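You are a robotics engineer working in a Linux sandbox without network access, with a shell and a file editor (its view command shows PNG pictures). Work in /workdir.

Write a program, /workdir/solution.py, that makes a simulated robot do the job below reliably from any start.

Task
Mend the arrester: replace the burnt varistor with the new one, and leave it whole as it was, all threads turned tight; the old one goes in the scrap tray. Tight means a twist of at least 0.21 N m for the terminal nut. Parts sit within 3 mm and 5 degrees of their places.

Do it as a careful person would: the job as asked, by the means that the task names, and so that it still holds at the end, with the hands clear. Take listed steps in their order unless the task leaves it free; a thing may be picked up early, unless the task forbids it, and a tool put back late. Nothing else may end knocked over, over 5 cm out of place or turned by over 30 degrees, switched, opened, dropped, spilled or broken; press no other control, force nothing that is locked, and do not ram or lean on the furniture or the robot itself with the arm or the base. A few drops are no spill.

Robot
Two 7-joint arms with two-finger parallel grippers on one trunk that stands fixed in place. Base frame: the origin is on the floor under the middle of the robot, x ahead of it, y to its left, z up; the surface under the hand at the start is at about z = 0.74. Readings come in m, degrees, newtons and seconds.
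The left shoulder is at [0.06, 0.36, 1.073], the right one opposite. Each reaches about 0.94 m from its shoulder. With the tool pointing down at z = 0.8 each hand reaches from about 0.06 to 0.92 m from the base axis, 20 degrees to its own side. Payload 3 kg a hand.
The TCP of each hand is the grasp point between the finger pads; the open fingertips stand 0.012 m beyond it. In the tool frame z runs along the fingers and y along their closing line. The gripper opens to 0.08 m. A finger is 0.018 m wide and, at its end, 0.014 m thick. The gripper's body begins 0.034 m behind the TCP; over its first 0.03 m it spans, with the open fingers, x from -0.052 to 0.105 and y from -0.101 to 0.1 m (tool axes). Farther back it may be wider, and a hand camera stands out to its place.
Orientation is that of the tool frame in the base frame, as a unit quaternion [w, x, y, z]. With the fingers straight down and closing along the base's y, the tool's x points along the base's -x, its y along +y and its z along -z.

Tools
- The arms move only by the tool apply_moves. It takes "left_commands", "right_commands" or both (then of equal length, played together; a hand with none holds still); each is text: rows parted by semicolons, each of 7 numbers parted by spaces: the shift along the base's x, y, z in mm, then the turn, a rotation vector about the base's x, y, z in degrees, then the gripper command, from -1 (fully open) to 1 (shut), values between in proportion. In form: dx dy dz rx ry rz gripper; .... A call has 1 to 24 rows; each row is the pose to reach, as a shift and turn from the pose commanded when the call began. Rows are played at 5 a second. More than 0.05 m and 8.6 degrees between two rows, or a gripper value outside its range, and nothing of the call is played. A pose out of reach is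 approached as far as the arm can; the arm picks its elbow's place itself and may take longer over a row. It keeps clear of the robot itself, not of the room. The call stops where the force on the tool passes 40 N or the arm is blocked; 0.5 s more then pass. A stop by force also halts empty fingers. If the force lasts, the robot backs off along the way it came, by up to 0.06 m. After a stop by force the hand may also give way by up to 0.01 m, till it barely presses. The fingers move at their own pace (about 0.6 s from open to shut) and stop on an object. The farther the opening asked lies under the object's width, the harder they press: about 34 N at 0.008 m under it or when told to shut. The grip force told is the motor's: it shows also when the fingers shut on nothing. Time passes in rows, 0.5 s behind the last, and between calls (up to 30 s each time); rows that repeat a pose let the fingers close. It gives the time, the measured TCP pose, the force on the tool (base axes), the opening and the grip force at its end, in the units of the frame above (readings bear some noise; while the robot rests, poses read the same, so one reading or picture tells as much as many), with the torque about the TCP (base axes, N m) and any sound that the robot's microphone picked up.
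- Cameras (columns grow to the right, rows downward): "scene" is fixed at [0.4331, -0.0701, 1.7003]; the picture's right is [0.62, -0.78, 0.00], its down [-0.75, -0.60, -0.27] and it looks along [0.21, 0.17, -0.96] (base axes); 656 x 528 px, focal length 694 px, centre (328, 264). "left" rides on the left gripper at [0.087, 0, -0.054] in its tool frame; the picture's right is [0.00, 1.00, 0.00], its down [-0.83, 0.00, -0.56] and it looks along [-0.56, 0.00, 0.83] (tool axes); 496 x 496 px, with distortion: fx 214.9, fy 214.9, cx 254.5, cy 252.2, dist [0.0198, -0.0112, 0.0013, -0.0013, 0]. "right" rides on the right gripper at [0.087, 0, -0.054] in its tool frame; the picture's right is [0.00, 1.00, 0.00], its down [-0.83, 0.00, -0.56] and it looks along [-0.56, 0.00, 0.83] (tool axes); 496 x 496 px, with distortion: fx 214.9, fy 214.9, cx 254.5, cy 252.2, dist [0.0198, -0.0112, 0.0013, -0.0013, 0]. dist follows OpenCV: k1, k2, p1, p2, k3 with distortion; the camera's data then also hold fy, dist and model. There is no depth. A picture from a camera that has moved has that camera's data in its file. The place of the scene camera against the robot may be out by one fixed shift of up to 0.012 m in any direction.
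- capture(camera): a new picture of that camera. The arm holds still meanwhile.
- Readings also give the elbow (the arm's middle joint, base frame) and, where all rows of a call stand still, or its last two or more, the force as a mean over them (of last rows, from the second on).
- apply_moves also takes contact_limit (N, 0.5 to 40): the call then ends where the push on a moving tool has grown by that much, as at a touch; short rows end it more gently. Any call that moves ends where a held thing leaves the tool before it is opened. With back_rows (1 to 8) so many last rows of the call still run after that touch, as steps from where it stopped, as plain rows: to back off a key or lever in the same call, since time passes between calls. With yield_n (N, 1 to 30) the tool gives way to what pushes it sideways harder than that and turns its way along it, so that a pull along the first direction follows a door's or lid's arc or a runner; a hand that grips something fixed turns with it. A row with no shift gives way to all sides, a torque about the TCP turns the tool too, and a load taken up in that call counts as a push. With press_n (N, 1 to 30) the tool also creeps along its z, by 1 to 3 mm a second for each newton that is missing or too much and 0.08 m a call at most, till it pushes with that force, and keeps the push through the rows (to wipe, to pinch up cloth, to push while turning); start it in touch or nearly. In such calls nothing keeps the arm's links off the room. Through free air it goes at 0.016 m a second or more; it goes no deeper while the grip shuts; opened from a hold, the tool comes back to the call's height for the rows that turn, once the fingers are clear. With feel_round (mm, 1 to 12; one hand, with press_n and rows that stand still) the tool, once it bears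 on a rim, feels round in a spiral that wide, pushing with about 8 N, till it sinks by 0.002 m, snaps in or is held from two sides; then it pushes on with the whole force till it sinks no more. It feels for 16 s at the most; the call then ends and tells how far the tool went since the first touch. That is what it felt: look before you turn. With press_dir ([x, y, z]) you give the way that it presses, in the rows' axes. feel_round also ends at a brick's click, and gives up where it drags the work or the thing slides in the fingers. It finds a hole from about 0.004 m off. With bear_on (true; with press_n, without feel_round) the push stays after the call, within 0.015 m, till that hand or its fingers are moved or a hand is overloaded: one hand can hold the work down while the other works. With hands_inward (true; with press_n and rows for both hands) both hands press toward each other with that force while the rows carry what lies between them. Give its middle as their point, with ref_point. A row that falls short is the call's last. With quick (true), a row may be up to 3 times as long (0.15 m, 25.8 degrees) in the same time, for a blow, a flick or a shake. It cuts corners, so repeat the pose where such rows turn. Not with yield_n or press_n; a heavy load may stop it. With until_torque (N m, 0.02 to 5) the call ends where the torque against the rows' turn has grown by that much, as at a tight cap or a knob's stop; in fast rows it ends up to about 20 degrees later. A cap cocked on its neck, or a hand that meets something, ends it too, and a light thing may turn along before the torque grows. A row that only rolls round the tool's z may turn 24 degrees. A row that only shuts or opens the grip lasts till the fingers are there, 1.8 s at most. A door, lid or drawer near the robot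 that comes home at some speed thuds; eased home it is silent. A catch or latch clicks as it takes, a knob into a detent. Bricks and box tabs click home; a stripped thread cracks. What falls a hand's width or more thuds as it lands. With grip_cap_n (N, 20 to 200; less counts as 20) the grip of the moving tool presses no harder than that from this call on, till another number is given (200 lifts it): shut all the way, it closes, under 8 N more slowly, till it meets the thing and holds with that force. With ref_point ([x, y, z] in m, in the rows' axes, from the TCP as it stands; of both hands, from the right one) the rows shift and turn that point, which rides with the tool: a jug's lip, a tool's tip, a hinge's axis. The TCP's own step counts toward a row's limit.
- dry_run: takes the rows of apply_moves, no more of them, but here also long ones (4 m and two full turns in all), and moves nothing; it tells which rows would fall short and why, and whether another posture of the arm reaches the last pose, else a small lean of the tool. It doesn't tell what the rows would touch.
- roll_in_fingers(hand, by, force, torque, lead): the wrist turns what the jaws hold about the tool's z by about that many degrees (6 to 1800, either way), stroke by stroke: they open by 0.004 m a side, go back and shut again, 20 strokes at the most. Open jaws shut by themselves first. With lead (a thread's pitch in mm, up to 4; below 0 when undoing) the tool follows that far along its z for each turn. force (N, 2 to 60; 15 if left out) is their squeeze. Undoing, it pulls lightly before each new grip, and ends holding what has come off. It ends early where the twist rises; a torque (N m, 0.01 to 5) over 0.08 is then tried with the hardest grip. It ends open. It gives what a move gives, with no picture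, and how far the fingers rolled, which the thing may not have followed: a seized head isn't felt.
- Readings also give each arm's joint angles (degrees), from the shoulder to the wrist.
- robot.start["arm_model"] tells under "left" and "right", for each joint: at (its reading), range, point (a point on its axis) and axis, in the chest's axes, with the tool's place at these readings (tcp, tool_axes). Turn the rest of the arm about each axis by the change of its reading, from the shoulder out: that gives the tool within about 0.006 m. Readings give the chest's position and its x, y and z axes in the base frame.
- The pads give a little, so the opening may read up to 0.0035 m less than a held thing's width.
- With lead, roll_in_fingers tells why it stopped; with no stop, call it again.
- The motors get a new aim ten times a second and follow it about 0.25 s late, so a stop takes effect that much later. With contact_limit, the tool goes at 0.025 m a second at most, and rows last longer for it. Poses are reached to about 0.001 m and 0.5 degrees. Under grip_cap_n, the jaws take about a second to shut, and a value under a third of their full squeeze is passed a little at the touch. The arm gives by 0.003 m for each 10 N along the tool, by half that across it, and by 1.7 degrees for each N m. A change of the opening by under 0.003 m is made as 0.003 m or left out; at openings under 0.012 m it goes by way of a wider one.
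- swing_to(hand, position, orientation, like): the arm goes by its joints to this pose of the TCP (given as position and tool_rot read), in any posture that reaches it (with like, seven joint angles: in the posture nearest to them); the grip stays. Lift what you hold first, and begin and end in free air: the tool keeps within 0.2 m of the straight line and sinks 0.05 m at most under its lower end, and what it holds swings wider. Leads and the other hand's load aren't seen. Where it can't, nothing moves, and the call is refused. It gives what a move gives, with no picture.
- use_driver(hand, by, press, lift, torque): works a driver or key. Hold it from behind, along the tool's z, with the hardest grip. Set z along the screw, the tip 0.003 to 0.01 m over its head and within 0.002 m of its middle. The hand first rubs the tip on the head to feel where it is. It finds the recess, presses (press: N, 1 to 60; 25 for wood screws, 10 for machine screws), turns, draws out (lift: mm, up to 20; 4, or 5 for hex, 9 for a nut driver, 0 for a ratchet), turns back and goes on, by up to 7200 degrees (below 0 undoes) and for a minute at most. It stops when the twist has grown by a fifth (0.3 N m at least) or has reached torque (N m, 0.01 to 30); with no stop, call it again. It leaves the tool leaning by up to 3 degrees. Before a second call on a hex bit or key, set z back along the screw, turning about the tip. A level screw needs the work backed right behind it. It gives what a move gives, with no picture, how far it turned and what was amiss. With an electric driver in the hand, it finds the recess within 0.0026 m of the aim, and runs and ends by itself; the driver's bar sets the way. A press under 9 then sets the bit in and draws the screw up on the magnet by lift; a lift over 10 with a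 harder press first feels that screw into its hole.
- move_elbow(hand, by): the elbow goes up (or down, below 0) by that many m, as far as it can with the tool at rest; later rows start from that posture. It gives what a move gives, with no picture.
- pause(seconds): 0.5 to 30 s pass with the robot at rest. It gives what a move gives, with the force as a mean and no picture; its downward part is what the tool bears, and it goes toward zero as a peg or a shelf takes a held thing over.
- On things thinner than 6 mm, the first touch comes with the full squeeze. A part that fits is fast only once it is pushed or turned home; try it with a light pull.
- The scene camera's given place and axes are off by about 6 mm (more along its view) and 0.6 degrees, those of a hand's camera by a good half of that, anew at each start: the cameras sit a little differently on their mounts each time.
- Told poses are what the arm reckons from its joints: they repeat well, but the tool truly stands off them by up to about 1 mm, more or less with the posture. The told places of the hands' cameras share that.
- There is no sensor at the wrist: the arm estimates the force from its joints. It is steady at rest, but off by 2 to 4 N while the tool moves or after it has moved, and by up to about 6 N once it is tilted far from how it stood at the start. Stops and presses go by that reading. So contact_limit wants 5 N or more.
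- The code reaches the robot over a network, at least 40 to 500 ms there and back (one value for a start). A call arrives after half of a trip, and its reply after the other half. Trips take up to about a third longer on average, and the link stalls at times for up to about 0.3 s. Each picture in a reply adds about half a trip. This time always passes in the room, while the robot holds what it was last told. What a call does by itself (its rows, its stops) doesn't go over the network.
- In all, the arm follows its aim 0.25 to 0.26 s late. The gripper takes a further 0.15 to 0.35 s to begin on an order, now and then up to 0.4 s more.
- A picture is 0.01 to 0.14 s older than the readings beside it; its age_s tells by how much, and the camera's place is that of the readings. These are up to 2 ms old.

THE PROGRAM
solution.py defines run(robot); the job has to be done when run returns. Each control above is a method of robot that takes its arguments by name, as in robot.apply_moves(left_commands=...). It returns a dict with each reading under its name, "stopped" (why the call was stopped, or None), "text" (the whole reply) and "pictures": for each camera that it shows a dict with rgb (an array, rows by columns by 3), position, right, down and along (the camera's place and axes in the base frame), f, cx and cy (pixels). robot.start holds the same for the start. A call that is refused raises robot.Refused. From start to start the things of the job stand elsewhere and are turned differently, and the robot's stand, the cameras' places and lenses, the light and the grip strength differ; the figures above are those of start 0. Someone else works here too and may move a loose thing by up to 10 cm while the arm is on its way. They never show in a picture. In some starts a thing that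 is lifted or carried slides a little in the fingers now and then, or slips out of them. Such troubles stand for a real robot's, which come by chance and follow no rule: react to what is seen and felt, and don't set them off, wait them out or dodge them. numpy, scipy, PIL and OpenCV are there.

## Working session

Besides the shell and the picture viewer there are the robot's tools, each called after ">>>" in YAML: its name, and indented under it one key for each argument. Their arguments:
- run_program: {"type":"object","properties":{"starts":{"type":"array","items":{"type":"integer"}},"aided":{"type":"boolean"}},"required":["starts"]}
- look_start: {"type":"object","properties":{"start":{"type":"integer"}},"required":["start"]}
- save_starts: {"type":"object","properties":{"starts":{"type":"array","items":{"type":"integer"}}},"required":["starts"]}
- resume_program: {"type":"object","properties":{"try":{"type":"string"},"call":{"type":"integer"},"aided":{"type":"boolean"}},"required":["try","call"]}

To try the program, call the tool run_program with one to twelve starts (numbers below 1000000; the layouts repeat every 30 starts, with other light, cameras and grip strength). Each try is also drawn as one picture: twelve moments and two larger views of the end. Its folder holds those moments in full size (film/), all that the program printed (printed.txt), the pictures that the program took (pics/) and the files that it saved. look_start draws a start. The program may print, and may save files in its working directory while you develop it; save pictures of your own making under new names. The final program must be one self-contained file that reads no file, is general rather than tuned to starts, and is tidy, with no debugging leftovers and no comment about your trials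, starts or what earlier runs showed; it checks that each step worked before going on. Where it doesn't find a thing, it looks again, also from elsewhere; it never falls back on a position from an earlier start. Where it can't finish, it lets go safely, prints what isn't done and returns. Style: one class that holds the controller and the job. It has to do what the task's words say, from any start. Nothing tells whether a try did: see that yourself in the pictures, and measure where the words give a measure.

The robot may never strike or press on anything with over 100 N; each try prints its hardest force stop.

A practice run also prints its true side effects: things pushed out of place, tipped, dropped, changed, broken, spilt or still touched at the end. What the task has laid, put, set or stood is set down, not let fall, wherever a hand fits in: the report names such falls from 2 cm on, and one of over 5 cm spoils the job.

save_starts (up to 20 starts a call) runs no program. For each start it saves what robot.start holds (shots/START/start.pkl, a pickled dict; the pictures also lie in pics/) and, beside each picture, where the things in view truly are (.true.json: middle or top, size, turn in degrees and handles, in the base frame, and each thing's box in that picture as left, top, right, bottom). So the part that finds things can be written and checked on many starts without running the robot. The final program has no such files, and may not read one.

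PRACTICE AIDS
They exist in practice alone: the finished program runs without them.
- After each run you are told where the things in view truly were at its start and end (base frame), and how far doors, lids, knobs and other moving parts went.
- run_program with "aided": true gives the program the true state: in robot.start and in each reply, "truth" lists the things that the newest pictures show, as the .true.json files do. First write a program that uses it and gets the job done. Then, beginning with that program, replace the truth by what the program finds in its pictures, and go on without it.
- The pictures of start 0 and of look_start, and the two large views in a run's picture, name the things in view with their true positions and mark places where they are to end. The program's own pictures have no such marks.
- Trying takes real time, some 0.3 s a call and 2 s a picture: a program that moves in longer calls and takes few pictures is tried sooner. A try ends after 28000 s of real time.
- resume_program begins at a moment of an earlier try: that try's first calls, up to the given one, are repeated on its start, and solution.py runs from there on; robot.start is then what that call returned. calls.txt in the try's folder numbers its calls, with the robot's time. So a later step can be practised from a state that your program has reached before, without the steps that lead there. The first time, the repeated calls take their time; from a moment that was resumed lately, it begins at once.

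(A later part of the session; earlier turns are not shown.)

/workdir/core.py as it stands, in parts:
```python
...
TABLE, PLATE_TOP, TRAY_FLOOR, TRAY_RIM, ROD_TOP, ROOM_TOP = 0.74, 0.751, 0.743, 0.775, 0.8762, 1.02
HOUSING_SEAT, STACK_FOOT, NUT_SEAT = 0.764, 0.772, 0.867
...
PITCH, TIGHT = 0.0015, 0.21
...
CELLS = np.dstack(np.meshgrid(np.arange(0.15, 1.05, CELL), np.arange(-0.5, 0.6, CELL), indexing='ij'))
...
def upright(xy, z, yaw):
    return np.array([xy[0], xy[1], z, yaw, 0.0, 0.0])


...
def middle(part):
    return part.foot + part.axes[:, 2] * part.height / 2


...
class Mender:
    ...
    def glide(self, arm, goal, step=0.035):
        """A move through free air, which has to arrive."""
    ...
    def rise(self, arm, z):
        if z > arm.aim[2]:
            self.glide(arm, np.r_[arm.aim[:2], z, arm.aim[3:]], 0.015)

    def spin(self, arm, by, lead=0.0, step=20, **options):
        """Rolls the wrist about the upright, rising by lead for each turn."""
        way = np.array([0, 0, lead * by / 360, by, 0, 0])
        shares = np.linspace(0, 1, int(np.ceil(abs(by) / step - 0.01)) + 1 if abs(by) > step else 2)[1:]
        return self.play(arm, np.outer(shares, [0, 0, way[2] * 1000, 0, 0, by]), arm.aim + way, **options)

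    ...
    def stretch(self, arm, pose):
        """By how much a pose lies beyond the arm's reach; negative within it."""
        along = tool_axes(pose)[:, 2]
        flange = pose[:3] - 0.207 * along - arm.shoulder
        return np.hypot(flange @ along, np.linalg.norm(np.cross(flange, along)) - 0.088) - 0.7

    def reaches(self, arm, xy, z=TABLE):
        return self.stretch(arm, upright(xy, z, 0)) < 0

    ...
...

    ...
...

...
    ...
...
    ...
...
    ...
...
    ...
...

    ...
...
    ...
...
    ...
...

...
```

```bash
        if arm.held:
            shape = np.vstack([shape, ring(arm.held.gripped, arm.held.radius)[::3], UP * arm.held.gripped])
        for pose in poses:
            points = shape @ tool_axes(pose).T + pose[:3]
            apart = np.maximum(cdist(points[:, :2], things[:, :2]) - things[:, 2], points[:, 2:] - things[:, 3])
            room = sampled(self.room, ((points[:, :2] - CELLS[0, 0]) / CELL)[:, ::-1])
            border = np.maximum(room + 0.45 * (points[:, 2] - TABLE), points[:, 2] - ROOM_TOP)
            result.append(np.r_[apart.min(0), border.min()])
        return np.array(result)

    def roomiest(self, arm, xy, z, preferred, without=None):
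        """The upright pose at a place that leaves the hand the most room, near a preferred yaw if it can."""
        low, high = self.yaw_range(arm, xy)
        yaws = preferred + np.arange(-540, 540, 10)
        poses = [upright(xy, z, yaw) for yaw in yaws[(yaws >= low) & (yaws <= high)]]
        crowding = (np.maximum(0.03 - self.clearances(arm, poses, without), 0) ** 2).sum(1)
        return poses[np.argmin(crowding + [3e-7 * abs(pose[3] - preferred) for pose in poses])]

    def clear_height(self, arm, poses):
        poses = np.array(poses)
        poses[:, 2] = poses[:, 2].max()
        while self.clearances(arm, poses).min() < 0.011 and poses[0, 2] < ROOM_TOP + 0.04:
            poses[:, 2] += 0.005
        return poses[0, 2]

    def travel(self, arm, goal):
        """Goes up as far as needed, across, and down to a pose; the other arm makes way first."""
        for other in self.arms:
            if other is not arm:
                self.rest(other)
        self.cross(arm, goal)

    def cross(self, arm, goal):
        height = self.clear_height(arm, np.linspace(arm.aim, goal, 20))
        self.rise(arm, height - 0.0005)
        self.glide(arm, np.r_[goal[:2], height, goal[3:]])
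        self.glide(arm, goal, 0.02)

    def rest(self, arm):
        home = upright([0.4, 0.45 * arm.sign], 1.12, 0.0)
        if np.linalg.norm(arm.aim[:3] - home[:3]) > 0.02:
            self.cross(arm, home)

    def hover(self, arm, pose, z):
        """Travels to over a pose, as low as there is room and no lower than z."""
        pose = np.r_[pose[:2], z, pose[3:]]
        pose[2] = self.clear_height(arm, [pose])
        self.travel(arm, pose)

    def free_spot(self, part, arms):
        """A place on the mat near the arrester that these arms reach, with room for a hand all round."""
        spots, room = CELLS[::4, ::4].reshape(-1, 2), self.room[::4, ::4].ravel()
        things = self.obstacles(part)
        needed = np.where(things[:, 3] > TRAY_RIM + 0.01, 0.115, 0.065 if part.height < 0.05 else 0.12)
        margins = [(cdist(spots, things[:, :2]) - things[:, 2] - needed + 0.01 * (things[:, 3] < 0.76)).min(1), room - 0.1]
        margins += [0.75 - np.linalg.norm(spots - arm.shoulder[:2], axis=1) for arm in arms]
        merit = 10 * np.minimum(margins, 0).sum(0) + 0.3 * np.minimum(room, 0.2)
        return spots[np.argmax(merit - np.linalg.norm(spots - self.axis, axis=1))]

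    # Seeing

    def look(self, arm):
        picture = self.robot.capture(camera=arm.side)['pictures'][arm.side]
        pose = self.measured(arm, arm.aim[3])
        axes = tool_axes(pose)
        view = SimpleNamespace(rgb=np.float32(picture['rgb']) / 255, dist=picture.get('dist', np.zeros(5)),
                               focal=np.array([picture['f'], picture.get('fy', picture['f'])]),
                               centre=np.array([picture['cx'], picture['cy']]) - 0.5,
                               position=pose[:3] + axes @ arm.mount.position, axes=axes @ arm.mount.axes)
        view.hand_mask, view.keys = hand_mask(view, pose[:3], axes, self.gap(arm)), colour_keys(view.rgb)
        return view

    def survey(self, attempt=0):
        """Three pictures of the whole mat from high up; each attempt takes them from other places."""
        arm, views = self.main, []
        self.set_gap(arm, 0.08)
        for x, y, yaw in (0.55, 0.3, -45), (0.48, 0.08, 0), (0.55, -0.12, 40):
            shift = [0, -0.1, 0.07][attempt % 3]
            self.travel(arm, upright([x + shift, y * arm.sign], 1.06, (yaw + 200 * shift) * arm.sign))
            views.append(self.look(arm))
        return views

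    def map_mat(self, views):
        """Measures for each cell how far it lies inside the mat; the board and the neighbours lie outside."""
        share, seen = from_above(views, ['mat', 'red'], TABLE)
        mat = cv2.morphologyEx(np.uint8(share * seen > 0.7), cv2.MORPH_OPEN, np.ones((3, 3)))
        count, labels, stats, _ = cv2.connectedComponentsWithStats(mat)
        if count > 1:
            mat = np.pad(labels == 1 + stats[1:, cv2.CC_STAT_AREA].argmax(), 40)
            mat = (distance_transform_edt(distance_transform_edt(~mat) < 26) >= 26)[40:-40, 40:-40]
            self.room = (distance_transform_edt(np.pad(mat, 1))[1:-1, 1:-1] - distance_transform_edt(~mat)) * CELL

    def sighting(self, views, part, near=None, radius=0.035):
        """Where the colours of a part best show in the views: x and y, and a score from 0 to 1."""
        aloft = part is self.nut and self.axis is None
        z = NUT_SEAT + 0.01 if aloft else TABLE + min(part.radius, part.height / 2)
        masked = [surface(other) for other in self.parts if other is not part and other.place not in ('hand', 'lost')]
        if self.axis is not None:
            masked.append(np.vstack([ring(z, 0.008, self.axis) for z in (TABLE, ROD_TOP)]))
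            if part.mark == 'grey':
                masked.append(plate_model()[0].points @ self.plate_axes.T + [*self.axis, 0])
        own, size = from_above(views, part.colours, z, masked), np.hypot(part.radius, part.height / 2)
        score = around(own, 0, 0.9 * part.radius) - around(own, size + 0.006, size + 0.016)
        score *= np.minimum(around(from_above(views, [part.mark], z, masked), 0, size) / 0.05, 1)
        if not aloft:
            score *= self.room > 0
        if near is not None:
            score *= np.linalg.norm(CELLS - near[:2], axis=2) < radius
        for spot in part.wrong_spots:
            score *= np.linalg.norm(CELLS - spot, axis=2) > 0.02
        return peak(score)

    def sight_tray(self, views):
        """Finds the tray's corners; False if the views do not show it whole."""
        share, _ = from_above(views, ['red'], (TRAY_FLOOR + TRAY_RIM) / 2)
        count, labels, stats, _ = cv2.connectedComponentsWithStats(np.uint8((share > 0.5) & (self.room > -0.03)))
        if count < 2:
            return False
        cells = CELLS[labels == 1 + stats[1:, cv2.CC_STAT_AREA].argmax()]
        centre, sides, angle = cv2.minAreaRect(np.float32(cells))
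        if not (0.09 < min(sides) < 0.14 and 0.12 < max(sides) < 0.175):
            return False
        self.tray = cv2.boxPoints((centre, (0.13, 0.1) if sides[0] > sides[1] else (0.1, 0.13), angle)).astype(float)
        return True

    def ground(self, xy):
        """The height of what a part stands on at this place."""
        if np.abs((xy[:2] - self.axis) @ self.plate_axes[:2, :2]).max() < 0.055:
            return PLATE_TOP
        return TRAY_FLOOR if cv2.pointPolygonTest(np.float32(self.tray), tuple(map(float, xy[:2])), False) > 0 else TABLE

    def calibrate(self, arm, part, model):
        """Looks at a standing part from four sides to find how the camera sits on the hand, and the part's place."""
        views, centre = [], middle(part)
        self.set_gap(arm, 0.08)
        for yaw, lift in zip(self.yaw_range(arm, centre)[1] - [10, 100, 190, 280], (0.085, 0.035, 0.085, 0.035)):
            self.hover(arm, upright(centre, 0, yaw), centre[2] + lift)
            views.append(self.look(arm))
        pixels = [project(view, np.r_[self.sighting([view], part, centre)[0], centre[2]]) for view in views]

        def misfit(numbers):
            return np.concatenate([numbers / 0.005] + [
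                project(corrected(view, np.r_[numbers[:3], 0, 0, 0]), centre + [*numbers[3:], 0]) - pixel
                for view, pixel in zip(views, pixels)])

        def setting(numbers):
            numbers = numbers + rough
            return [(corrected(view, numbers[:6]), model, part.foot + [*numbers[6:8], 0], turned(UP * numbers[8]))
                    for view in views]

        rough = np.insert(least_squares(misfit, np.zeros(5), loss='soft_l1', f_scale=2).x, [3, 3, 3, 5], 0)
        if part is self.nut and self.axis is None:
            rough[8] = max(np.radians(np.arange(-45, 45, 3)), key=lambda yaw: sum(
                sampled(np.float32(view.keys['grey']), project(view, np.c_[CORNERS * 0.05, np.full(4, PLATE_TOP - NUT_SEAT)]
                                                               @ turned(UP * (yaw + side)).T + foot)).sum()
                for view, _, foot, _ in setting(np.zeros(9)) for side in (-0.08, -0.04, 0, 0.04, 0.08)))
        numbers, share = align(setting, [0.004] * 3 + [0.008] * 3 + [0.003] * 2 + [0.05], (7, 6, 5, 4, 3, 2, 2))
        if share < 0.55:
            part.place = 'lost'
            raise LookupError(f'the {part.name} was not where it seemed to be')
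        _, _, part.foot, axes = setting(numbers)[0]
        arm.mount, arm.calibrated = corrected(arm.mount, (numbers + rough)[:6]), True
        return axes

    def measure(self, view, part):
        """Fits the pose of a loose part near where it is thought to be; False if it is not seen there."""
        xy = middle(part)[:2]
        guesses = [xy]
        if part.height < 0.05:
            spot, score = self.sighting([view], part, xy, 0.12)
            guesses += [spot] if score > 0.3 else []
        best = (0.0, None, None)
        for shift in np.vstack([[0, 0], RING[::8] * 0.005, RING[4::8] * 0.011]):
            for guess in guesses:
                found = match(view, part, np.r_[guess + shift, self.ground(guess)], LEVEL, [0.004, 0.004, 0, 0])
                best = max(best, found, key=lambda fit: fit[0])
            if best[0] > 0.7:
                break
        if best[0] < 0.55:
            return False
        _, part.foot, part.axes = best
        return True

    def height_on_rod(self, view, part):
        """How far over its seat a part sits on the rod, or None if it is not seen there."""
        score, foot, _ = max((match(view, part, np.r_[self.axis, part.seat + lift], LEVEL, [0.0003, 0.0003, 0.003, 0])
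                              for lift in (0, 0.004, 0.009, 0.013)), key=lambda fit: fit[0])
        return foot[2] - part.seat if score > 0.5 else None

    def hold_pose(self, arm):
        """How the held part sits in the fingers: shift of its foot along the tool's x, slide, lean; or None."""
        part, view = arm.held, self.look(arm)
        pose = self.measured(arm, arm.aim[3])
        x, y, _ = tool_axes(pose).T

        def setting(numbers):
            axes = turned(y * numbers[2]) @ tool_axes(pose) @ DOWN
            foot = pose[:3] + x * numbers[0] + y * numbers[3] - axes[:, 2] * (part.gripped + numbers[1])
            return [(view, part.model, foot, axes)]

        numbers, share = align(setting, [0.0003, 0.002, 0.03, 0.0005], (7, 5, 4, 3, 2, 2))
        return numbers, share

    def search(self, part):
        """Finds a part whose place is not known: on the rod, or anywhere on the mat."""
        arm = self.main
        for other in self.arms:
            self.set_gap(other, 0.08)
        if part.seat and np.linalg.norm(part.foot[:2] - self.axis) < 0.03:
            self.hover(arm, upright(self.axis, 0, arm.aim[3]), part.seat + part.height + 0.04)
            lift = self.height_on_rod(self.look(arm), part)
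            if lift is not None:
                part.foot, part.axes = np.r_[self.axis, part.seat + lift], LEVEL
                part.place = 'arrester' if lift < 0.002 and part is not self.nut else 'rod'
                return
        for attempt in range(3):
            views = self.survey(attempt)
            self.sight_tray(views)
            spot, score = self.sighting(views, part)
            if score > 0.3:
                part.place, part.foot, part.axes = 'table', np.r_[spot, self.ground(spot)], LEVEL
                return
        raise RuntimeError(f'the {part.name} is nowhere to be seen')

    # Handling

    def grasp(self, arm, part):
        self.set_gap(arm, 0.0)
        if abs(self.gap(arm) - part.width + 0.001) > 0.003:
            self.set_gap(arm, part.width + 0.026)
            part.place = 'lost'
            raise LookupError(f'the fingers did not get hold of the {part.name}')
        arm.held, part.place, part.gripped = part, 'hand', arm.aim[2] - part.foot[2]
        part.turn -= arm.aim[3]

    def release(self, arm, place, foot):
        part, arm.held = arm.held, None
        part.place, part.foot, part.axes = place, foot, LEVEL
        part.turn += arm.aim[3]
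        self.set_gap(arm, part.width + 0.02)
        self.rise(arm, max(foot[2] + part.height + 0.03, arm.aim[2] + 0.02))

    def lower_around(self, arm, part, z):
        """Lowers the open fingers to both sides of a part."""
        self.glide(arm, np.r_[arm.aim[:2], min(arm.aim[2], surface(part)[:, 2].max() + 0.025), arm.aim[3:]], 0.02)
        if not self.feel_to(arm, z) and arm.aim[2] > z + 0.002:
            self.rise(arm, arm.aim[2] + 0.04)
            part.place = 'lost'
            raise LookupError(f'the fingers met something over the {part.name}')

    def pick_up(self, arm, part):
        """Takes a part from the mat, after looking at it from above and again from between the fingers."""
        if not arm.calibrated:
            self.calibrate(arm, part, part.model)
        self.set_gap(arm, part.width + 0.026)
        for _ in range(3):
            pose = self.roomiest(arm, middle(part), part.foot[2] + part.hold, arm.aim[3], part)
            self.hover(arm, pose, part.foot[2] + part.height + 0.035)
            if not self.measure(self.look(arm), part):
                part.place = 'lost'
                raise LookupError(f'the {part.name} is not where it was')
            if not self.reaches(arm, middle(part)):
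                raise LookupError(f'the {part.name} has moved out of reach')
            if np.linalg.norm(middle(part)[:2] - pose[:2]) < 0.012:
                break
        self.glide(arm, upright(part.foot, arm.aim[2], pose[3]))
        self.lower_around(arm, part, pose[2])
        if not self.measure(self.look(arm), part) or np.linalg.norm(part.foot[:2] - arm.aim[:2]) > 0.006:
            self.rise(arm, part.foot[2] + part.height + 0.035)
            raise LookupError(f'the {part.name} is not between the fingers')
        self.glide(arm, upright(part.foot, pose[2], pose[3]))
        self.grasp(arm, part)
        self.rise(arm, pose[2] + 0.02)

    def take_off(self, arm, part):
        """Takes the topmost part from the rod."""
        z = max(part.foot[2] + part.hold, LOWEST_GRIP)
        if z - 0.012 > part.foot[2] + part.height - 0.004:
            raise RuntimeError(f'the {part.name} sits too low on the rod for the fingers')
        self.set_gap(arm, part.width + 0.02)
        low, high = self.yaw_range(arm, self.axis)
        yaw = low if part is self.nut else np.clip(arm.aim[3], low + 50, high - 50)
        self.hover(arm, upright(self.axis, 0, yaw), part.foot[2] + part.height + 0.025)
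        self.lower_around(arm, part, z)
        self.grasp(arm, part)
        if part is self.nut:
            self.unscrew(arm)
        self.rise(arm, ROD_TOP + part.gripped + 0.014)

    def threaded(self, arm):
        """Pulls lightly to feel whether the held nut is on its thread; if it is not, it stays lifted."""
        z = arm.aim[2]
        if self.move(arm, arm.aim + [0, 0, 0.005, 0, 0, 0], 0.0025, contact_limit=7):
            return False
        self.move(arm, np.r_[arm.aim[:2], z, arm.aim[3:]])
        return True

    def regrip(self, arm, yaw):
        """Lets go of the threaded nut, turns the wrist and takes the nut again."""
        arm.held, self.nut.place = None, 'rod'
        self.nut.foot = np.r_[self.axis, arm.aim[2] - self.nut.gripped]
        self.set_gap(arm, self.nut.width + 0.008)
        self.spin(arm, yaw - arm.aim[3])
        self.grasp(arm, self.nut)

    def unscrew(self, arm):
        low, high = self.yaw_range(arm, self.axis)
        for _ in range(14):
            self.spin(arm, high - arm.aim[3], PITCH)
            if not self.threaded(arm):
                return
            self.regrip(arm, low)
        raise RuntimeError('the nut does not come off')

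    def set_down(self, arm, xy, place):
        part, ground = arm.held, self.ground(xy)
        pose = self.roomiest(arm, xy, ground + part.gripped, arm.aim[3])
        self.hover(arm, pose, pose[2] + 0.014)
        if self.feel_to(arm, pose[2] - 0.006, 6) or arm.aim[2] > pose[2] + 0.012:
            self.rise(arm, arm.aim[2] + 0.02)
            raise LookupError(f'the {part.name} found no firm ground')
        self.release(arm, place, np.r_[xy, ground])
        if not self.measure(self.look(arm), part):
            part.place = 'lost'
            raise LookupError(f'the {part.name} did not stay where it was put')

    def scrap(self, arm):
        for lift in 0.15, 0.22, 0.29:
            centre = self.tray.mean(0)
            self.hover(arm, self.roomiest(arm, centre, TRAY_FLOOR + arm.held.gripped, arm.aim[3]), TABLE + lift)
            if self.sight_tray([self.look(arm)]):
                if not self.reaches(arm, self.tray.mean(0)):
                    raise LookupError('the tray has moved out of reach')
                return self.set_down(arm, self.tray.mean(0), 'tray')
        raise LookupError('the tray is not where it was')

    def put_on(self, arm):
        """Slides the held part down the rod to its seat, or screws it on if it is the nut."""
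        part = arm.held
        low, high = self.yaw_range(arm, self.axis)
        home = (-part.turn - (low + high) / 2 + 180) % 360 - 180 + (low + high) / 2
        yaw = high if part is self.nut else np.clip(home if part is self.housing else arm.aim[3], low, high)
        self.travel(arm, upright(self.axis, ROD_TOP + part.gripped + 0.014, yaw))
        self.hold_pose(arm)
        if part is self.nut:
            self.screw_on(arm)
        else:
            z = max(part.seat + part.gripped, LOWEST_GRIP)
            self.feel_to(arm, max(z - 0.003, LOWEST_GRIP))
            if arm.aim[2] > z + 0.005:
                self.play(arm, np.zeros((3, 6)), arm.aim, press_n=8, feel_round=4)
            if arm.aim[2] > z + 0.005:
                self.rise(arm, ROD_TOP + part.gripped + 0.014)
                self.set_down(arm, self.free_spot(part, [arm]), 'table')
                raise LookupError(f'the {part.name} did not go down the rod')
        self.release(arm, 'arrester', np.r_[self.axis, part.seat])
        self.rise(arm, ROD_TOP + 0.02)
        lift = self.height_on_rod(self.look(arm), part)
        if lift is None or abs(lift) > 0.002:
            part.place = 'lost'
            raise LookupError(f'the {part.name} does not sit on its seat')

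    def screw_on(self, arm):
        low, high = self.yaw_range(arm, self.axis)
        self.feel_to(arm, ROD_TOP + self.nut.gripped - 0.004, 6)
        self.spin(arm, low - arm.aim[3], PITCH, press_n=5)
        if not self.threaded(arm):
            self.rise(arm, ROD_TOP + self.nut.gripped + 0.014)
            self.set_down(arm, self.free_spot(self.nut, [arm]), 'table')
            raise LookupError('the thread of the nut did not catch')
        for _ in range(14):
            self.regrip(arm, high)
            self.spin(arm, low + 40 - arm.aim[3], PITCH, until_torque=0.2)
            if arm.aim[2] < NUT_SEAT + self.nut.gripped + 0.002 and self.twist(arm, 4) > TIGHT - 0.03:
                self.regrip(arm, high)
                if self.twist(arm, 16) >= TIGHT:
                    return
        raise RuntimeError('the nut does not get tight')

    def twist(self, arm, steps):
        """Turns the nut on in small steps and gives the mean twist against that, in N m."""
        readings = []
        for _ in range(steps):
            self.spin(arm, -10, step=5)
            readings.append(self.state[arm.side + '_moment'][2])
        return np.mean(readings)

    def bring(self, part, goal):
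        """Gets a part to the table, the tray or its seat, by way of the table if no arm reaches both ends."""
        for _ in range(12):
            try:
                if part.place == 'lost':
                    self.search(part)
                elif part.place != goal:
                    self.carry(part, goal)
            except LookupError as trouble:
                print(f'Trying again: {trouble}.')
            if part.place == goal:
                return
        raise RuntimeError(f'the {part.name} does not get to the {goal}')

    def carry(self, part, goal):
        arms = sorted(self.arms, key=lambda arm: arm is not self.main)
        able = {'table': arms, 'arrester': [self.main],
                'tray': [arm for arm in arms if self.reaches(arm, self.tray.mean(0))]}[goal]
        near = [arm for arm in arms if arm.held is part]
        if part.place in ('arrester', 'rod'):
            near = [self.main]
        elif part.place != 'hand':
            near = [arm for arm in arms if self.reaches(arm, middle(part))]
        if not able or not near:
            raise RuntimeError(f'the {part.name} or the {goal} is out of reach')
        arm = next((arm for arm in near if arm in able), near[0])
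        if part.place in ('arrester', 'rod'):
            self.take_off(arm, part)
        elif part.place != 'hand':
            self.pick_up(arm, part)
        if goal == 'table' or arm not in able:
            self.set_down(arm, self.free_spot(part, [arm, able[0]]), 'table')
        elif goal == 'tray':
            self.scrap(arm)
        else:
            self.put_on(arm)

    # The job

    def find_work(self):
        """Maps the mat and finds the arrester, the tray and the new varistor."""
        for attempt in range(3):
            try:
                views = self.survey(attempt)
                self.map_mat(views)
                spot, score = self.sighting(views, self.nut)
                if score < 0.4 or not self.sight_tray(views):
                    raise LookupError('the arrester or the tray is not in sight')
                for part in self.nut, self.housing:
                    part.place, part.foot = 'arrester', np.r_[spot, part.seat]
                if not self.reaches(self.main, spot, 1.0):
                    self.main = min(self.arms, key=lambda arm: self.stretch(arm, upright(spot, 1.0, 0)))
                self.housing.place = 'lost'
                whole = raised(self.nut.model, 0) + raised(self.housing.model, HOUSING_SEAT - NUT_SEAT)
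                whole += [body(piece.points - UP * NUT_SEAT, [(rim - UP * NUT_SEAT, side) for rim, side in piece.rims])
                          for piece in plate_model()]
                self.plate_axes = self.calibrate(self.main, self.nut, whole)
            except LookupError as trouble:
                print(f'Trying again: {trouble}.')
                continue
            self.axis = self.nut.foot[:2]
            self.housing.place, self.housing.foot = 'arrester', np.r_[self.axis, HOUSING_SEAT]
            spot, score = self.sighting(views, self.spare)
            if score > 0.3:
                self.spare.place, self.spare.foot = 'table', np.r_[spot, TABLE]
            return
        raise RuntimeError('the arrester and the tray were not found')

    def read_stack(self):
        """Looks at the bared stack; gives the burnt varistor and the sound ones over it, from the bottom up."""
        arm, seats = self.main, STACK_FOOT + self.spare.height * np.arange(4)
        low, high = self.yaw_range(arm, self.axis)
        for yaw in np.clip(arm.aim[3], low + 50, high - 50), low + 20, high - 20:
            self.hover(arm, upright(self.axis, 0, yaw), ROD_TOP + 0.02)
            view = self.look(arm)
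            side = ring(0, self.spare.radius, self.axis)
            side = side[np.argsort(np.linalg.norm(side - view.position, axis=1))[:13]]
            green = np.array([np.mean([sampled(np.float32(view.keys['green']), project(view, side + UP * (seat + z)))
                                       for z in (0.008, 0.011, 0.014)]) for seat in seats])
            if np.sum(green < 0.15) == 1 and np.sum(green > 0.3) == 3:
                level = int(green.argmin())
                stack = [new_part('varistor' if k > level else 'burnt varistor', seats[k]) for k in range(level, 4)]
                for part in stack:
                    part.place, part.foot = 'arrester', np.r_[self.axis, part.seat]
                self.parts += stack
                self.spare.seat = seats[level]
                return stack[0], stack[1:]
        raise RuntimeError('no single burnt varistor shows in the stack')

    def mend(self):
        self.undone = ['open the arrester', 'scrap the burnt varistor', 'fit the new varistor',
                       'close the arrester', 'tighten the nut']
        self.find_work()
        self.bring(self.nut, 'table')
        self.bring(self.housing, 'table')
        self.undone.pop(0)
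        burnt, upper = self.read_stack()
        for part in upper[::-1]:
            self.bring(part, 'table')
        self.bring(burnt, 'tray')
        self.undone.pop(0)
        self.bring(self.spare, 'arrester')
        self.undone.pop(0)
        for part in upper + [self.housing]:
            self.bring(part, 'arrester')
        self.undone.pop(0)
        self.bring(self.nut, 'arrester')
        self.undone.pop(0)

    def withdraw(self):
        """Sets down whatever is still held and takes both hands clear."""
        for arm in self.arms:
            try:
                if arm.held and np.linalg.norm(arm.aim[:2] - self.axis) < 0.01 \
                        and arm.aim[2] - arm.held.gripped < ROD_TOP:
                    self.release(arm, 'rod', arm.aim[:3] - UP * arm.held.gripped)
                elif arm.held:
                    self.set_down(arm, self.free_spot(arm.held, [arm]), 'table')
            except (LookupError, self.robot.Refused) as trouble:
                print(f'While letting go: {trouble}.')
            try:
                self.rest(arm)
            except (LookupError, self.robot.Refused) as trouble:
                print(f'While withdrawing: {trouble}.')

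    def run(self):
        try:
            self.mend()
            print('The arrester is mended.')
        except (RuntimeError, LookupError, self.robot.Refused) as trouble:
            print(f'Giving up: {trouble}. Not done: {", ".join(self.undone)}.')
        self.withdraw()


def run(robot):
    Mender(robot).run()
E
cat p1.py p2.py > core.py && rm p1.py p2.py
cat > dev.py <<'E'


import pickle, traceback, time
np.set_printoptions(precision=2, suppress=True, linewidth=200)
_print = print
def print(*a):
    with open('log.txt', 'a') as f: _print(*a, file=f)
    if a and isinstance(a[0], str) and a[0].startswith(('Trying', 'Giving', 'The arr', 'While', '!')): _print(*a)
_align = align
def align(setting, spread, *a):
    n, s = _align(setting, spread, *a); align.last = (n, s); return n, s
class Spy:
    def __init__(s, r): s.r = r; s.start = r.start; s.Refused = r.Refused; s.n = 0
    def apply_moves(s, **k): s.n += 1; return s.r.apply_moves(**k)
    def capture(s, **k): s.n += 1; s.shot = s.r.capture(**k); return s.shot
class Dev(Mender):
    def __init__(s, r):
        s.k = 0; s.truth = []; super().__init__(Spy(r))
    def say(s, *a): print(f'[{s.robot.n} {s.state["t"]:.0f}s]', *a)
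    def play(s, arm, rows, goal, **o):
        try: return super().play(arm, rows, goal, **o)
        finally:
            st = s.state
            if st['stopped'] or o: s.say('  play', o, (s.measured(arm, goal[3])*[1000,1000,1000,1,1,1]).round(1), 'F', st[arm.side+'_contact_force'], 'Mz', st[arm.side+'_moment'][2], 'gap', s.gap(arm), (st['stopped'] or '')[:200].replace('the force on the tool changed by as much as was asked','touch').replace("the commanded pose now lies on the row's line, as far along as the tool got",'line'))
            snd = [l for l in st['text'].split('\n') if any(w in l for w in ('sound', 'thud', 'click', 'crack', 'hear'))]
            if snd: s.say('  SOUND', snd)
    def look(s, arm):
        v = super().look(arm); s.truth = s.robot.shot.get('truth', []); s.k += 1
        d = {k: x for k, x in vars(v).items() if k not in ('rgb', 'keys')}
        pickle.dump(dict(view=d, raw=s.robot.shot['pictures'][arm.side]['rgb'], truth=s.truth, pose=s.measured(arm, arm.aim[3]), gap=s.gap(arm), side=arm.side, n=s.robot.n,
                         me={k: x for k, x in vars(s).items() if k in ('parts', 'axis', 'plate_axes', 'tray', 'arms')}, room=np.float16(s.room)), open(f'look_{s.k:03d}.pkl', 'wb'))
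        return v
    def true(s, part, c):
        key = part.name.split()[-1]
        T = [t for t in s.truth if 'centre' in t and key in t['name'] and 'dome' not in t['name']]
        if not T: return 'no truth'
        t = min(T, key=lambda t: np.linalg.norm(np.array(t['centre'])-c))
        return f"err {((c-t['centre'])*1000).round(1)} tilt {t.get('tilt')} yaw {t['yaw']}"
    def calibrate(s, arm, part, model):
        try: return super().calibrate(arm, part, model)
        finally: s.say('calibrate', arm.side, part.name, part.foot.round(4), 'share', round(align.last[1], 2), 'mount', (arm.mount.position*1000).round(1), 'yaw', align.last[0][8], s.true(part, middle(part)))
    def measure(s, view, part):
        ok = super().measure(view, part); sc = match(view, part, part.foot, part.axes, [1e-5,1e-5,0,0])[0]
        s.say(f'measure#{s.k}', part.name, ok, (middle(part)*1000).round(1), 'axis', part.axes[:,2], 'score', round(sc, 2), s.true(part, middle(part))); return ok
    def height_on_rod(s, view, part):
        h = super().height_on_rod(view, part); sc = match(view, part, np.r_[s.axis, part.seat+(h or 0)], LEVEL, [.0003,.0003,1e-5,0])[0]
        s.say(f'on rod#{s.k}', part.name, None if h is None else round(h*1000, 1), 'score', round(sc, 2), s.true(part, np.r_[s.axis, part.seat+part.height/2])); return h
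    def hold_pose(s, arm):
        r = super().hold_pose(arm); p = s.measured(arm, 0)
        s.say(f'hold#{s.k}', arm.held.name, (align.last[0]*1000).round(1), round(align.last[1], 2), 'yaw', round(arm.aim[3]), s.true(arm.held, p[:3]-UP*(arm.held.gripped-arm.held.height/2))); return r
    def sighting(s, views, part, *a, **k):
        r = super().sighting(views, part, *a, **k)
        if len(views) > 1: s.say(f'sighting#{s.k}', part.name, r[0].round(3), round(r[1], 2))
        return r
    def sight_tray(s, views):
        ok = super().sight_tray(views); T = [t for t in s.truth if t['name'] == 'scrap tray' and 'centre' in t]
        s.say(f'tray#{s.k}', ok, ok and s.tray.mean(0).round(3), T and T[0]['centre']); return ok
    def grasp(s, arm, part):
        try: super().grasp(arm, part)
        finally: s.say('grasp', arm.side, part.name, (arm.aim*[1000,1000,1000,1,1,1]).round(1), 'gap', s.gap(arm), 'N', s.state[arm.side+'_gripper_force'], 'F', s.state[arm.side+'_contact_force'])
    def twist(s, arm, *a):
        t = super().twist(arm, *a); s.say('twist', a, round(t, 3)); return t
    def carry(s, part, goal):
        s.say('== carry', part.name, part.place, '->', goal); return super().carry(part, goal)
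def run(robot):
    try: Dev(robot).run()
    except Exception: print('!' + traceback.format_exc()[-900:])
E
cat > mk.sh <<'E'
#!/bin/bash
cd /workdir; if [ "$1" = final ]; then cp core.py solution.py; else cat core.py dev.py > solution.py; fi; python -c "import solution"
E
chmod +x mk.sh; python - <<'E'
s=open('/workdir/core.py').read()
s=s.replace("""            turns = Rotation.from_matrix(tool_axes(leg[0]) @ tool_axes(arm.aim).T if len(leg) == 0 else
                                         [tool_axes(pose) @ tool_axes(arm.aim).T for pose in leg])
""","""            turns = Rotation.from_matrix([tool_axes(pose) @ tool_axes(arm.aim).T for pose in leg])
""")
s=s.replace("""        self.main = self.arms[0]
""","""        self.main = self.arms[0]
""")
s=s.replace("arm = next((arm for arm in near if arm in able), near[0])","arm = next((arm for arm in near if arm.side in sides), near[0])")
s=s.replace("if goal == 'table' or arm not in able:","if goal == 'table' or arm.side not in sides:")
s=s.replace("        near = [arm for arm in arms if arm.held is part]\n","        near, sides = [arm for arm in arms if arm.held is part], [arm.side for arm in able]\n")
open('/workdir/core.py','w').write(s)
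E
./mk.sh dev
```

```text
(no output)
```

>>> run_program:
  starts: [0]
  aided: true

```text
start 0: the program ran to its end; ended at 548 s after 316 calls; force stops 0; side effects: none; picture: runs/014_start0/film.png
truly, at the start (base frame, m): varistor middle [0.677, 0.212, 0.751], turned 163.0 degrees; arrester housing middle [0.7, 0.08, 0.815], turned -90.0 degrees; terminal nut middle [0.7, 0.08, 0.876], turned -90.0 degrees; scrap tray top [0.679, -0.126, 0.743], turned -114.0 degrees; tail resistor middle [0.705, -0.32, 0.787], turned -75.0 degrees; blue capacitor middle [0.79, -0.32, 0.787], turned -102.0 degrees; connecting cup middle [0.62, -0.32, 0.757], turned -98.0 degrees; scrap tray middle [0.679, -0.126, 0.757], turned -114.0 degrees; support insulator middle [0.79, -0.4, 0.787], turned -82.0 degrees; connecting cup middle [0.62, -0.4, 0.757], turned -70.0 degrees; connecting cup middle [0.705, -0.4, 0.757], turned -105.0 degrees; yellow capacitor middle [0.79, -0.48, 0.787], turned -95.0 degrees; connecting cup middle [0.62, -0.48, 0.757], turned -90.0 degrees; connecting cup middle [0.705, -0.48, 0.757], turned -80.0 degrees
truly, at the end (base frame, m): arrester housing middle [0.7, 0.08, 0.815], turned -90.0 degrees; terminal nut middle [0.7, 0.08, 0.876], turned 125.0 degrees; burnt varistor middle [0.676, -0.125, 0.754], turned -120.0 degrees; scrap tray top [0.679, -0.126, 0.743], turned -114.0 degrees; dome nut middle [0.58, 0.48, 0.752], turned -90.0 degrees; dome nut middle [0.58, 0.555, 0.752], turned -90.0 degrees; connecting cup middle [0.62, -0.48, 0.757], turned -90.0 degrees; connecting cup middle [0.62, -0.4, 0.757], turned -70.0 degrees; spark guard middle [0.72, 0.515, 0.824], turned -90.0 degrees; connecting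 cup middle [0.62, -0.32, 0.757], turned -98.0 degrees
Trying again: the varistor slipped out of the fingers.
The arrester is mended.
```

```bash
cd /workdir
cut -c1-190 runs/014_start0/log.txt | grep -v "grasp left nut" | awk 'NR<8 || !/contact_limit.: 7.*touch/' | sed 's/stopped in row//; s/(left hand)://' | head -120
```

```text
[9 13s] sighting#3 nut [0.7  0.08] 0.97
[9 13s] tray#3 True [ 0.69 -0.12] [0.679, -0.126, 0.757]
[21 33s] calibrate left nut [0.7  0.08 0.87] share 0.77 mount [ 88.3   1.  -51.8] yaw -0.00880475854843573 err [0.3 0.3 0. ] tilt 0 yaw -90.0
[21 33s] sighting#7 new varistor [0.68 0.21] 0.88
[21 33s] == carry nut arrester -> table
[25 39s]   play {'contact_limit': 7} [ 700.    79.8  880.7 -208.9    0.     0. ] F [0.8, 0.4, 2.9] Mz 0.04 gap 0.0511 
[28 46s]   play {'contact_limit': 7} [699.9  79.7 882.4  71.2  -0.2   0. ] F [0.5, -0.5, 0.5] Mz 0.0 gap 0.0311  3  touch; line
[70 132s]   play {'contact_limit': 7} [700.3  80.4 894.6  71.3  -0.2  -0.1] F [-0.5, 0.1, -2.2] Mz -0.01 gap 0.0311 
[74 140s]   play {'contact_limit': 6} [600.7 190.1 758.4   1.1  -0.2  -0.1] F [-0.7, -0.3, 0.5] Mz 0.16 gap 0.0308  4  touch; line
[77 142s] measure#8 nut True [600.7 199.8 749. ] axis [0. 0. 1.] score 0.96 err [-0.3  0.8  0. ] tilt 0 yaw -78.0
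[77 142s] == carry housing arrester -> table
[82 151s]   play {'contact_limit': 7} [699.9  80.6 857.7   1.1   0.    0. ] F [0.0, 0.0, 1.9] Mz 0.15 gap 0.0668 
[83 153s] grasp left housing [700.2  80.1 858.    1.2   0.    0. ] gap 0.0469 N 34.1 F [-0.2, -0.5, 1.9]
[87 162s]   play {'contact_limit': 6} [790.  300.  833.8   1.1  -0.    0.1] F [-0.8, 1.2, -1.1] Mz -0.01 gap 0.0469  4  touch; line
[90 164s] measure#9 housing True [789.8 299.5 791.5] axis [0. 0. 1.] score 0.87 err [-0.2  0.5  0.5] tilt 0 yaw -90.0
[94 169s] == carry varistor arrester -> table
[99 175s]   play {'contact_limit': 7} [700.4  80.2 854.1   1.1  -0.    0.1] F [-0.2, 0.4, 1.3] Mz 0.1 gap 0.05 
[100 177s] grasp left varistor [700.3  80.3 854.    1.2  -0.    0. ] gap 0.0301 N 34.0 F [-0.3, 0.5, 1.4]
[102 180s]   play {} [599.4 -11.2 906.7 -18.8  -0.2  -0.3] F [0.8, -0.3, 0.8] Mz -0.06 gap 0.0  4  the held thing left the tool; the commanded pose is now the measu
[102 180s]   SOUND ['heard: thud']
Trying again: the varistor slipped out of the fingers.
[110 192s] tray#13 True [ 0.68 -0.12] [0.679, -0.126, 0.757]
[110 192s] sighting#13 varistor [ 0.59 -0.  ] 0.93
[110 192s] == carry burnt varistor arrester -> tray
[115 202s]   play {'contact_limit': 7} [699.9  80.1 844.   21.6   0.   -0.2] F [0.7, -0.3, 1.8] Mz 0.05 gap 0.0497 
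[116 203s] grasp left burnt varistor [700.1  80.3 843.5  21.4   0.1  -0.1] gap 0.0294 N 34.0 F [-0.2, -0.2, -0.1]
[120 211s]   play {'contact_limit': 6} [580.3 129.7 767.3  31.2   0.    0. ] F [-0.8, -0.1, 1.3] Mz 0.11 gap 0.0294  5  touch; line
[123 213s] measure#14 burnt varistor True [579.2 129.2 751. ] axis [0. 0. 1.] score 0.68 err [-0.8  0.2  0. ] tilt 0 yaw -80.0
[123 213s] == carry burnt varistor table -> tray
[140 251s] calibrate right burnt varistor [0.58 0.13 0.74] share 0.74 mount [ 89.2   0.3 -57.3] yaw 0.008769320676468328 err [0.2 0.7 0. ] tilt 0 yaw -80.0
[146 265s] measure#19 burnt varistor True [580.8 129.3 751. ] axis [0. 0. 1.] score 0.76 err [0.8 0.3 0. ] tilt 0 yaw -80.0
[149 270s]   play {'contact_limit': 7} [580.8 129.  755.9 208.5  -0.1   0.2] F [-1.4, 0.7, 0.0] Mz 0.16 gap 0.056 
[150 270s] measure#20 burnt varistor True [578.7 128.6 751. ] axis [0. 0. 1.] score 0.73 err [-1.3 -0.4  0. ] tilt 0 yaw -80.0
[152 273s] grasp right burnt varistor [578.9 128.5 756.1 208.3  -0.1  -0.1] gap 0.0297 N 33.4 F [-0.5, 0.7, 0.2]
[156 279s] tray#21 True [ 0.67 -0.12] [0.679, -0.126, 0.757]
[159 284s]   play {'contact_limit': 6} [ 674.4 -124.6  758.4  168.2   -0.2    0. ] F [0.0, 0.0, -1.4] Mz 0.08 gap 0.0297  4 (right hand): touch; line
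[162 286s] measure#22 burnt varistor True [ 676.5 -125.3  754. ] axis [0. 0. 1.] score 0.84 err [ 0.5 -0.3  0. ] tilt 0 yaw -120.0
[162 286s] == carry new varistor table -> arrester
[169 306s] measure#23 new varistor True [677.1 212.2 751. ] axis [0. 0. 1.] score 0.91 err [0.1 0.2 0. ] tilt 0 yaw 163.0
[172 311s]   play {'contact_limit': 7} [677.2 212.6 756.3  49.9   0.   -0.1] F [1.1, -0.2, 0.3] Mz 0.01 gap 0.0563 
[173 311s] measure#24 new varistor True [676.7 211.7 751. ] axis [0. 0. 1.] score 0.79 err [-0.3 -0.3  0. ] tilt 0 yaw 163.0
[175 314s] grasp left new varistor [676.6 211.8 756.   50.    0.   -0. ] gap 0.0301 N 33.8 F [1.3, 0.0, 0.0]
[179 319s] hold#25 new varistor [-0.2  0.6  7.1  0.1] 0.88 yaw 50 err [0.3 0.8 0.4] tilt 0 yaw 163.0
[180 322s]   play {'contact_limit': 7} [700.3  80.4 843.1  49.9   0.   -0.1] F [-1.4, -1.3, 1.4] Mz 0.07 gap 0.0301 
[184 326s] on rod#26 new varistor -1.5 score 0.84 err [0.3 1.3 0. ] tilt 0 yaw 163.0
[184 326s] == carry varistor table -> arrester
[189 333s] measure#27 varistor True [591.4  -3.7 751. ] axis [0. 0. 1.] score 0.9 err [0.4 0.3 0. ] tilt 0 yaw -108.0
[192 338s]   play {'contact_limit': 7} [591.3  -4.  756.4 -20.    0.    0.1] F [0.3, -1.4, 1.5] Mz 0.17 gap 0.056 
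[193 338s] measure#28 varistor True [591.3  -3.7 751. ] axis [0. 0. 1.] score 0.83 err [0.3 0.3 0. ] tilt 0 yaw -108.0
[194 340s] grasp left varistor [591.5  -4.  756.  -20.    0.    0.1] gap 0.0301 N 33.8 F [0.2, -1.2, 1.2]
[198 345s] hold#29 varistor [-0.3  0.6  7.2  0.1] 0.95 yaw -20 err [-0.3  0.3 -0.2] tilt 0 yaw -108.0
[203 353s] on rod#30 varistor -0.2 score 0.79 err [-0.7  0.3  0. ] tilt 0 yaw -108.0
[203 353s] == carry housing table -> arrester
[208 359s] measure#31 housing True [789.9 299.6 791.5] axis [0. 0. 1.] score 0.72 err [-0.1  0.6  0.5] tilt 0 yaw -90.0
[210 362s]   play {'contact_limit': 7} [790.1 299.6 834.1 -20.    0.1  -0. ] F [0.6, 1.0, 1.4] Mz 0.01 gap 0.0731 
[211 362s] measure#32 housing True [790.1 299.9 791.5] axis [0. 0. 1.] score 0.79 err [0.1 0.9 0.5] tilt 0 yaw -90.0
[213 365s] grasp left housing [790.1 299.7 834.  -20.    0.   -0. ] gap 0.0469 N 34.5 F [0.9, 1.5, 1.4]
[217 371s] hold#33 housing [-0.1  0.3 -4.5  0.2] 0.74 yaw -20 err [ 0.8  0.9 -0. ] tilt 0 yaw -90.0
[218 375s]   play {'contact_limit': 7} [700.3  80.1 919.9 -20.    0.1  -0.1] F [-1.2, 0.5, -2.8] Mz 0.04 gap 0.0469 
[222 381s] on rod#34 housing -0.6 score 0.68 err [0.3 0.3 0.5] tilt 0 yaw -90.0
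[222 381s] == carry nut table -> arrester
[227 387s] measure#35 nut True [601.3 199.7 749. ] axis [0. 0. 1.] score 0.93 err [0.3 0.7 0. ] tilt 0 yaw -78.0
[230 392s]   play {'contact_limit': 7} [601.9 200.  753.6 -19.9  -0.1   0.2] F [-0.5, -0.4, 0.6] Mz 0.07 gap 0.057 
[231 392s] measure#36 nut True [601.  200.2 749. ] axis [0. 0. 1.] score 0.92 err [-0.   1.2  0. ] tilt 0 yaw -78.0
[236 401s] hold#37 nut [  0.    0.1 -10.2   0.2] 0.83 yaw 71 err [0.7 0.8 0. ] tilt 0 yaw 13.0
[237 403s]   play {'contact_limit': 6} [700.3  80.4 889.3  71.4  -0.2   0. ] F [1.4, -0.2, 2.1] Mz 0.09 gap 0.0311  4  touch; line
[238 407s]   play {'press_n': 5} [ 699.7   80.2  887.7 -209.    -0.1   -0.1] F [-6.2, 2.5, 3.3] Mz 0.09 gap 0.0311 
[244 421s]   play {'until_torque': 0.2} [ 699.5   79.8  886.3 -168.4    0.    -0.2] F [-1.6, -2.0, 0.4] Mz 0.05 gap 0.0315 
[248 429s]   play {'until_torque': 0.2} [ 700.6   80.4  887.  -305.4    0.     0.2] F [-0.8, 1.7, -0.3] Mz 0.04 gap 0.0311  3  the torque grew by the amount asked; 
[252 434s]   play {'until_torque': 0.2} [ 700.8   80.6  886.7 -338.7   -0.     0.2] F [-0.2, 0.9, 1.3] Mz 0.02 gap 0.0311  3  the torque grew by the amount asked; t
[256 444s]   play {'until_torque': 0.2} [ 700.    80.2  885.4 -168.6   -0.     0.1] F [-3.8, -1.5, 1.5] Mz -0.03 gap 0.0311 
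[260 453s]   play {'until_torque': 0.2} [ 699.6   80.1  884.5 -168.7   -0.1   -0. ] F [-6.1, 1.4, 0.7] Mz 0.04 gap 0.0311 
[264 465s]   play {'until_torque': 0.2} [ 700.1   80.1  883.3 -168.7    0.1    0. ] F [-4.5, 0.8, -0.4] Mz 0.07 gap 0.0311 
[268 472s]   play {'until_torque': 0.2} [ 700.6   80.4  883.6 -322.6    0.     0.3] F [-1.0, -1.9, 1.0] Mz 0.12 gap 0.0311  3  the torque grew by the amount asked; 
[272 480s]   play {'until_torque': 0.2} [ 699.3   79.7  882.3 -169.3    0.1    0.1] F [-3.7, -1.3, 0.7] Mz 0.1 gap 0.0311 
[276 485s] twist (4,) 0.025
[280 496s]   play {'until_torque': 0.2} [ 699.8   80.2  881.7 -169.     0.2    0.1] F [-0.7, -1.5, 0.8] Mz 0.02 gap 0.0311 
[284 501s] twist (4,) 0.008
[288 510s]   play {'until_torque': 0.2} [700.1  80.4 880.7 -73.    0.   -0.2] F [-3.4, 1.1, 1.4] Mz 0.02 gap 0.0311  9  the torque grew by the amount asked; the com
[292 515s] twist (4,) 0.29
[311 538s] twist (16,) 0.311
[314 541s] on rod#38 nut -0.9 score 0.89 err [0.3 0.3 0. ] tilt 0 yaw 125.0
The arrester is mended.
```

```bash
cd /workdir && cat > ed.py <<'E'
def sub(old,new,path='/workdir/core.py'):
    s=open(path).read(); assert s.count(old)==1,(s.count(old),old); open(path,'w').write(s.replace(old,new))
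def method(name,new,path='/workdir/core.py'):
    import re
    s=open(path).read(); m=re.search(r'^( *)def '+name+r'\(',s,re.M); ind=m.group(1)
    e=re.compile(r'\n+(?='+ind+r'(def |# )|(def|class) )').search(s,m.end())
    open(path,'w').write(s[:m.start()]+new.rstrip('\n')+s[e.start():])
E
python - <<'E'
from ed import *
method('free_spot','''    def free_spot(self, part, arms):
        """A place on the mat near the arrester that these arms reach, with room for a hand all round."""
        spots, room = CELLS[::4, ::4].reshape(-1, 2), self.room[::4, ::4].ravel()
        distance = np.linalg.norm(spots - self.axis, axis=1)
        tray = np.vstack(np.linspace(self.tray, self.tray.mean(0), 3).tolist() + [(self.tray + np.roll(self.tray, 1, 0)) / 2])
        margins = [distance - 0.135, room - 0.09, cdist(spots, tray).min(1) - 0.06 - part.radius]
        margins += [0.75 - np.linalg.norm(spots - arm.shoulder[:2], axis=1) for arm in arms]
        for other in self.parts:
            if other is not part and other.place == 'table':
                needed = 0.125 if max(part.height, other.height) > 0.05 else 0.08
                margins.append(np.linalg.norm(spots - middle(other)[:2], axis=1) - needed)
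        return spots[np.argmax(10 * np.minimum(margins, 0).sum(0) + 0.3 * np.minimum(room, 0.2) - distance)]

    def tray_spot(self, arm):
        """Where an arm sets a part down in the tray: the middle, or a little nearer if that is too far."""
        centre = self.tray.mean(0)
        inward = (arm.shoulder[:2] - centre) / np.linalg.norm(arm.shoulder[:2] - centre)
        return centre + inward * np.clip(self.stretch(arm, upright(centre, TABLE, 0)) + 0.005, 0, 0.018)
''')
method('scrap','''    def scrap(self, arm):
        for lift in 0.15, 0.22:
            pose = self.roomiest(arm, self.tray_spot(arm), TRAY_FLOOR + arm.held.gripped, arm.aim[3])
            self.hover(arm, pose, TABLE + lift)
            if self.sight_tray([self.look(arm)]):
                if not self.reaches(arm, self.tray_spot(arm)):
                    raise LookupError('the tray has moved out of reach')
                return self.set_down(arm, self.tray_spot(arm), 'tray')
        part = arm.held
        self.set_down(arm, self.free_spot(part, self.arms), 'table')
        part.place = 'lost'
        raise LookupError('the tray is not where it was')
''')
sub("self.reaches(arm, self.tray.mean(0))]}[goal]","self.reaches(arm, self.tray_spot(arm))]}[goal]")
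sub("""        self.rise(arm, height - 0.0005)
        self.glide(arm, np.r_[goal[:2], height, goal[3:]])
""","""        self.rise(arm, height)
        if np.linalg.norm(goal[:2] - arm.aim[:2]) < 0.01 and abs(arm.aim[4]) < 1 and not arm.held \\
                and abs(goal[3] - arm.aim[3]) > 30:
            self.spin(arm, goal[3] - arm.aim[3])
        self.glide(arm, np.r_[goal[:2], height, goal[3:]])
""")
sub("""            self.spin(arm, low + 40 - arm.aim[3], PITCH, until_torque=0.2)
            if arm.aim[2] < NUT_SEAT + self.nut.gripped + 0.002 and self.twist(arm, 4) > TIGHT - 0.03:
                self.regrip(arm, high)
                if self.twist(arm, 16) >= TIGHT:
                    return
""","""            if arm.aim[2] - self.nut.gripped > NUT_SEAT + 0.0025:
                self.spin(arm, low - arm.aim[3], PITCH)
                continue
            while arm.aim[3] > low + 60 and not self.spin(arm, low + 30 - arm.aim[3], PITCH, 12, until_torque=0.2):
                if self.twist(arm, 3) > TIGHT - 0.05:
                    break
            else:
                continue
            self.regrip(arm, high)
            if self.twist(arm, 14) >= TIGHT:
                return
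""")
E
./mk.sh dev
```

```text
(no output)
```

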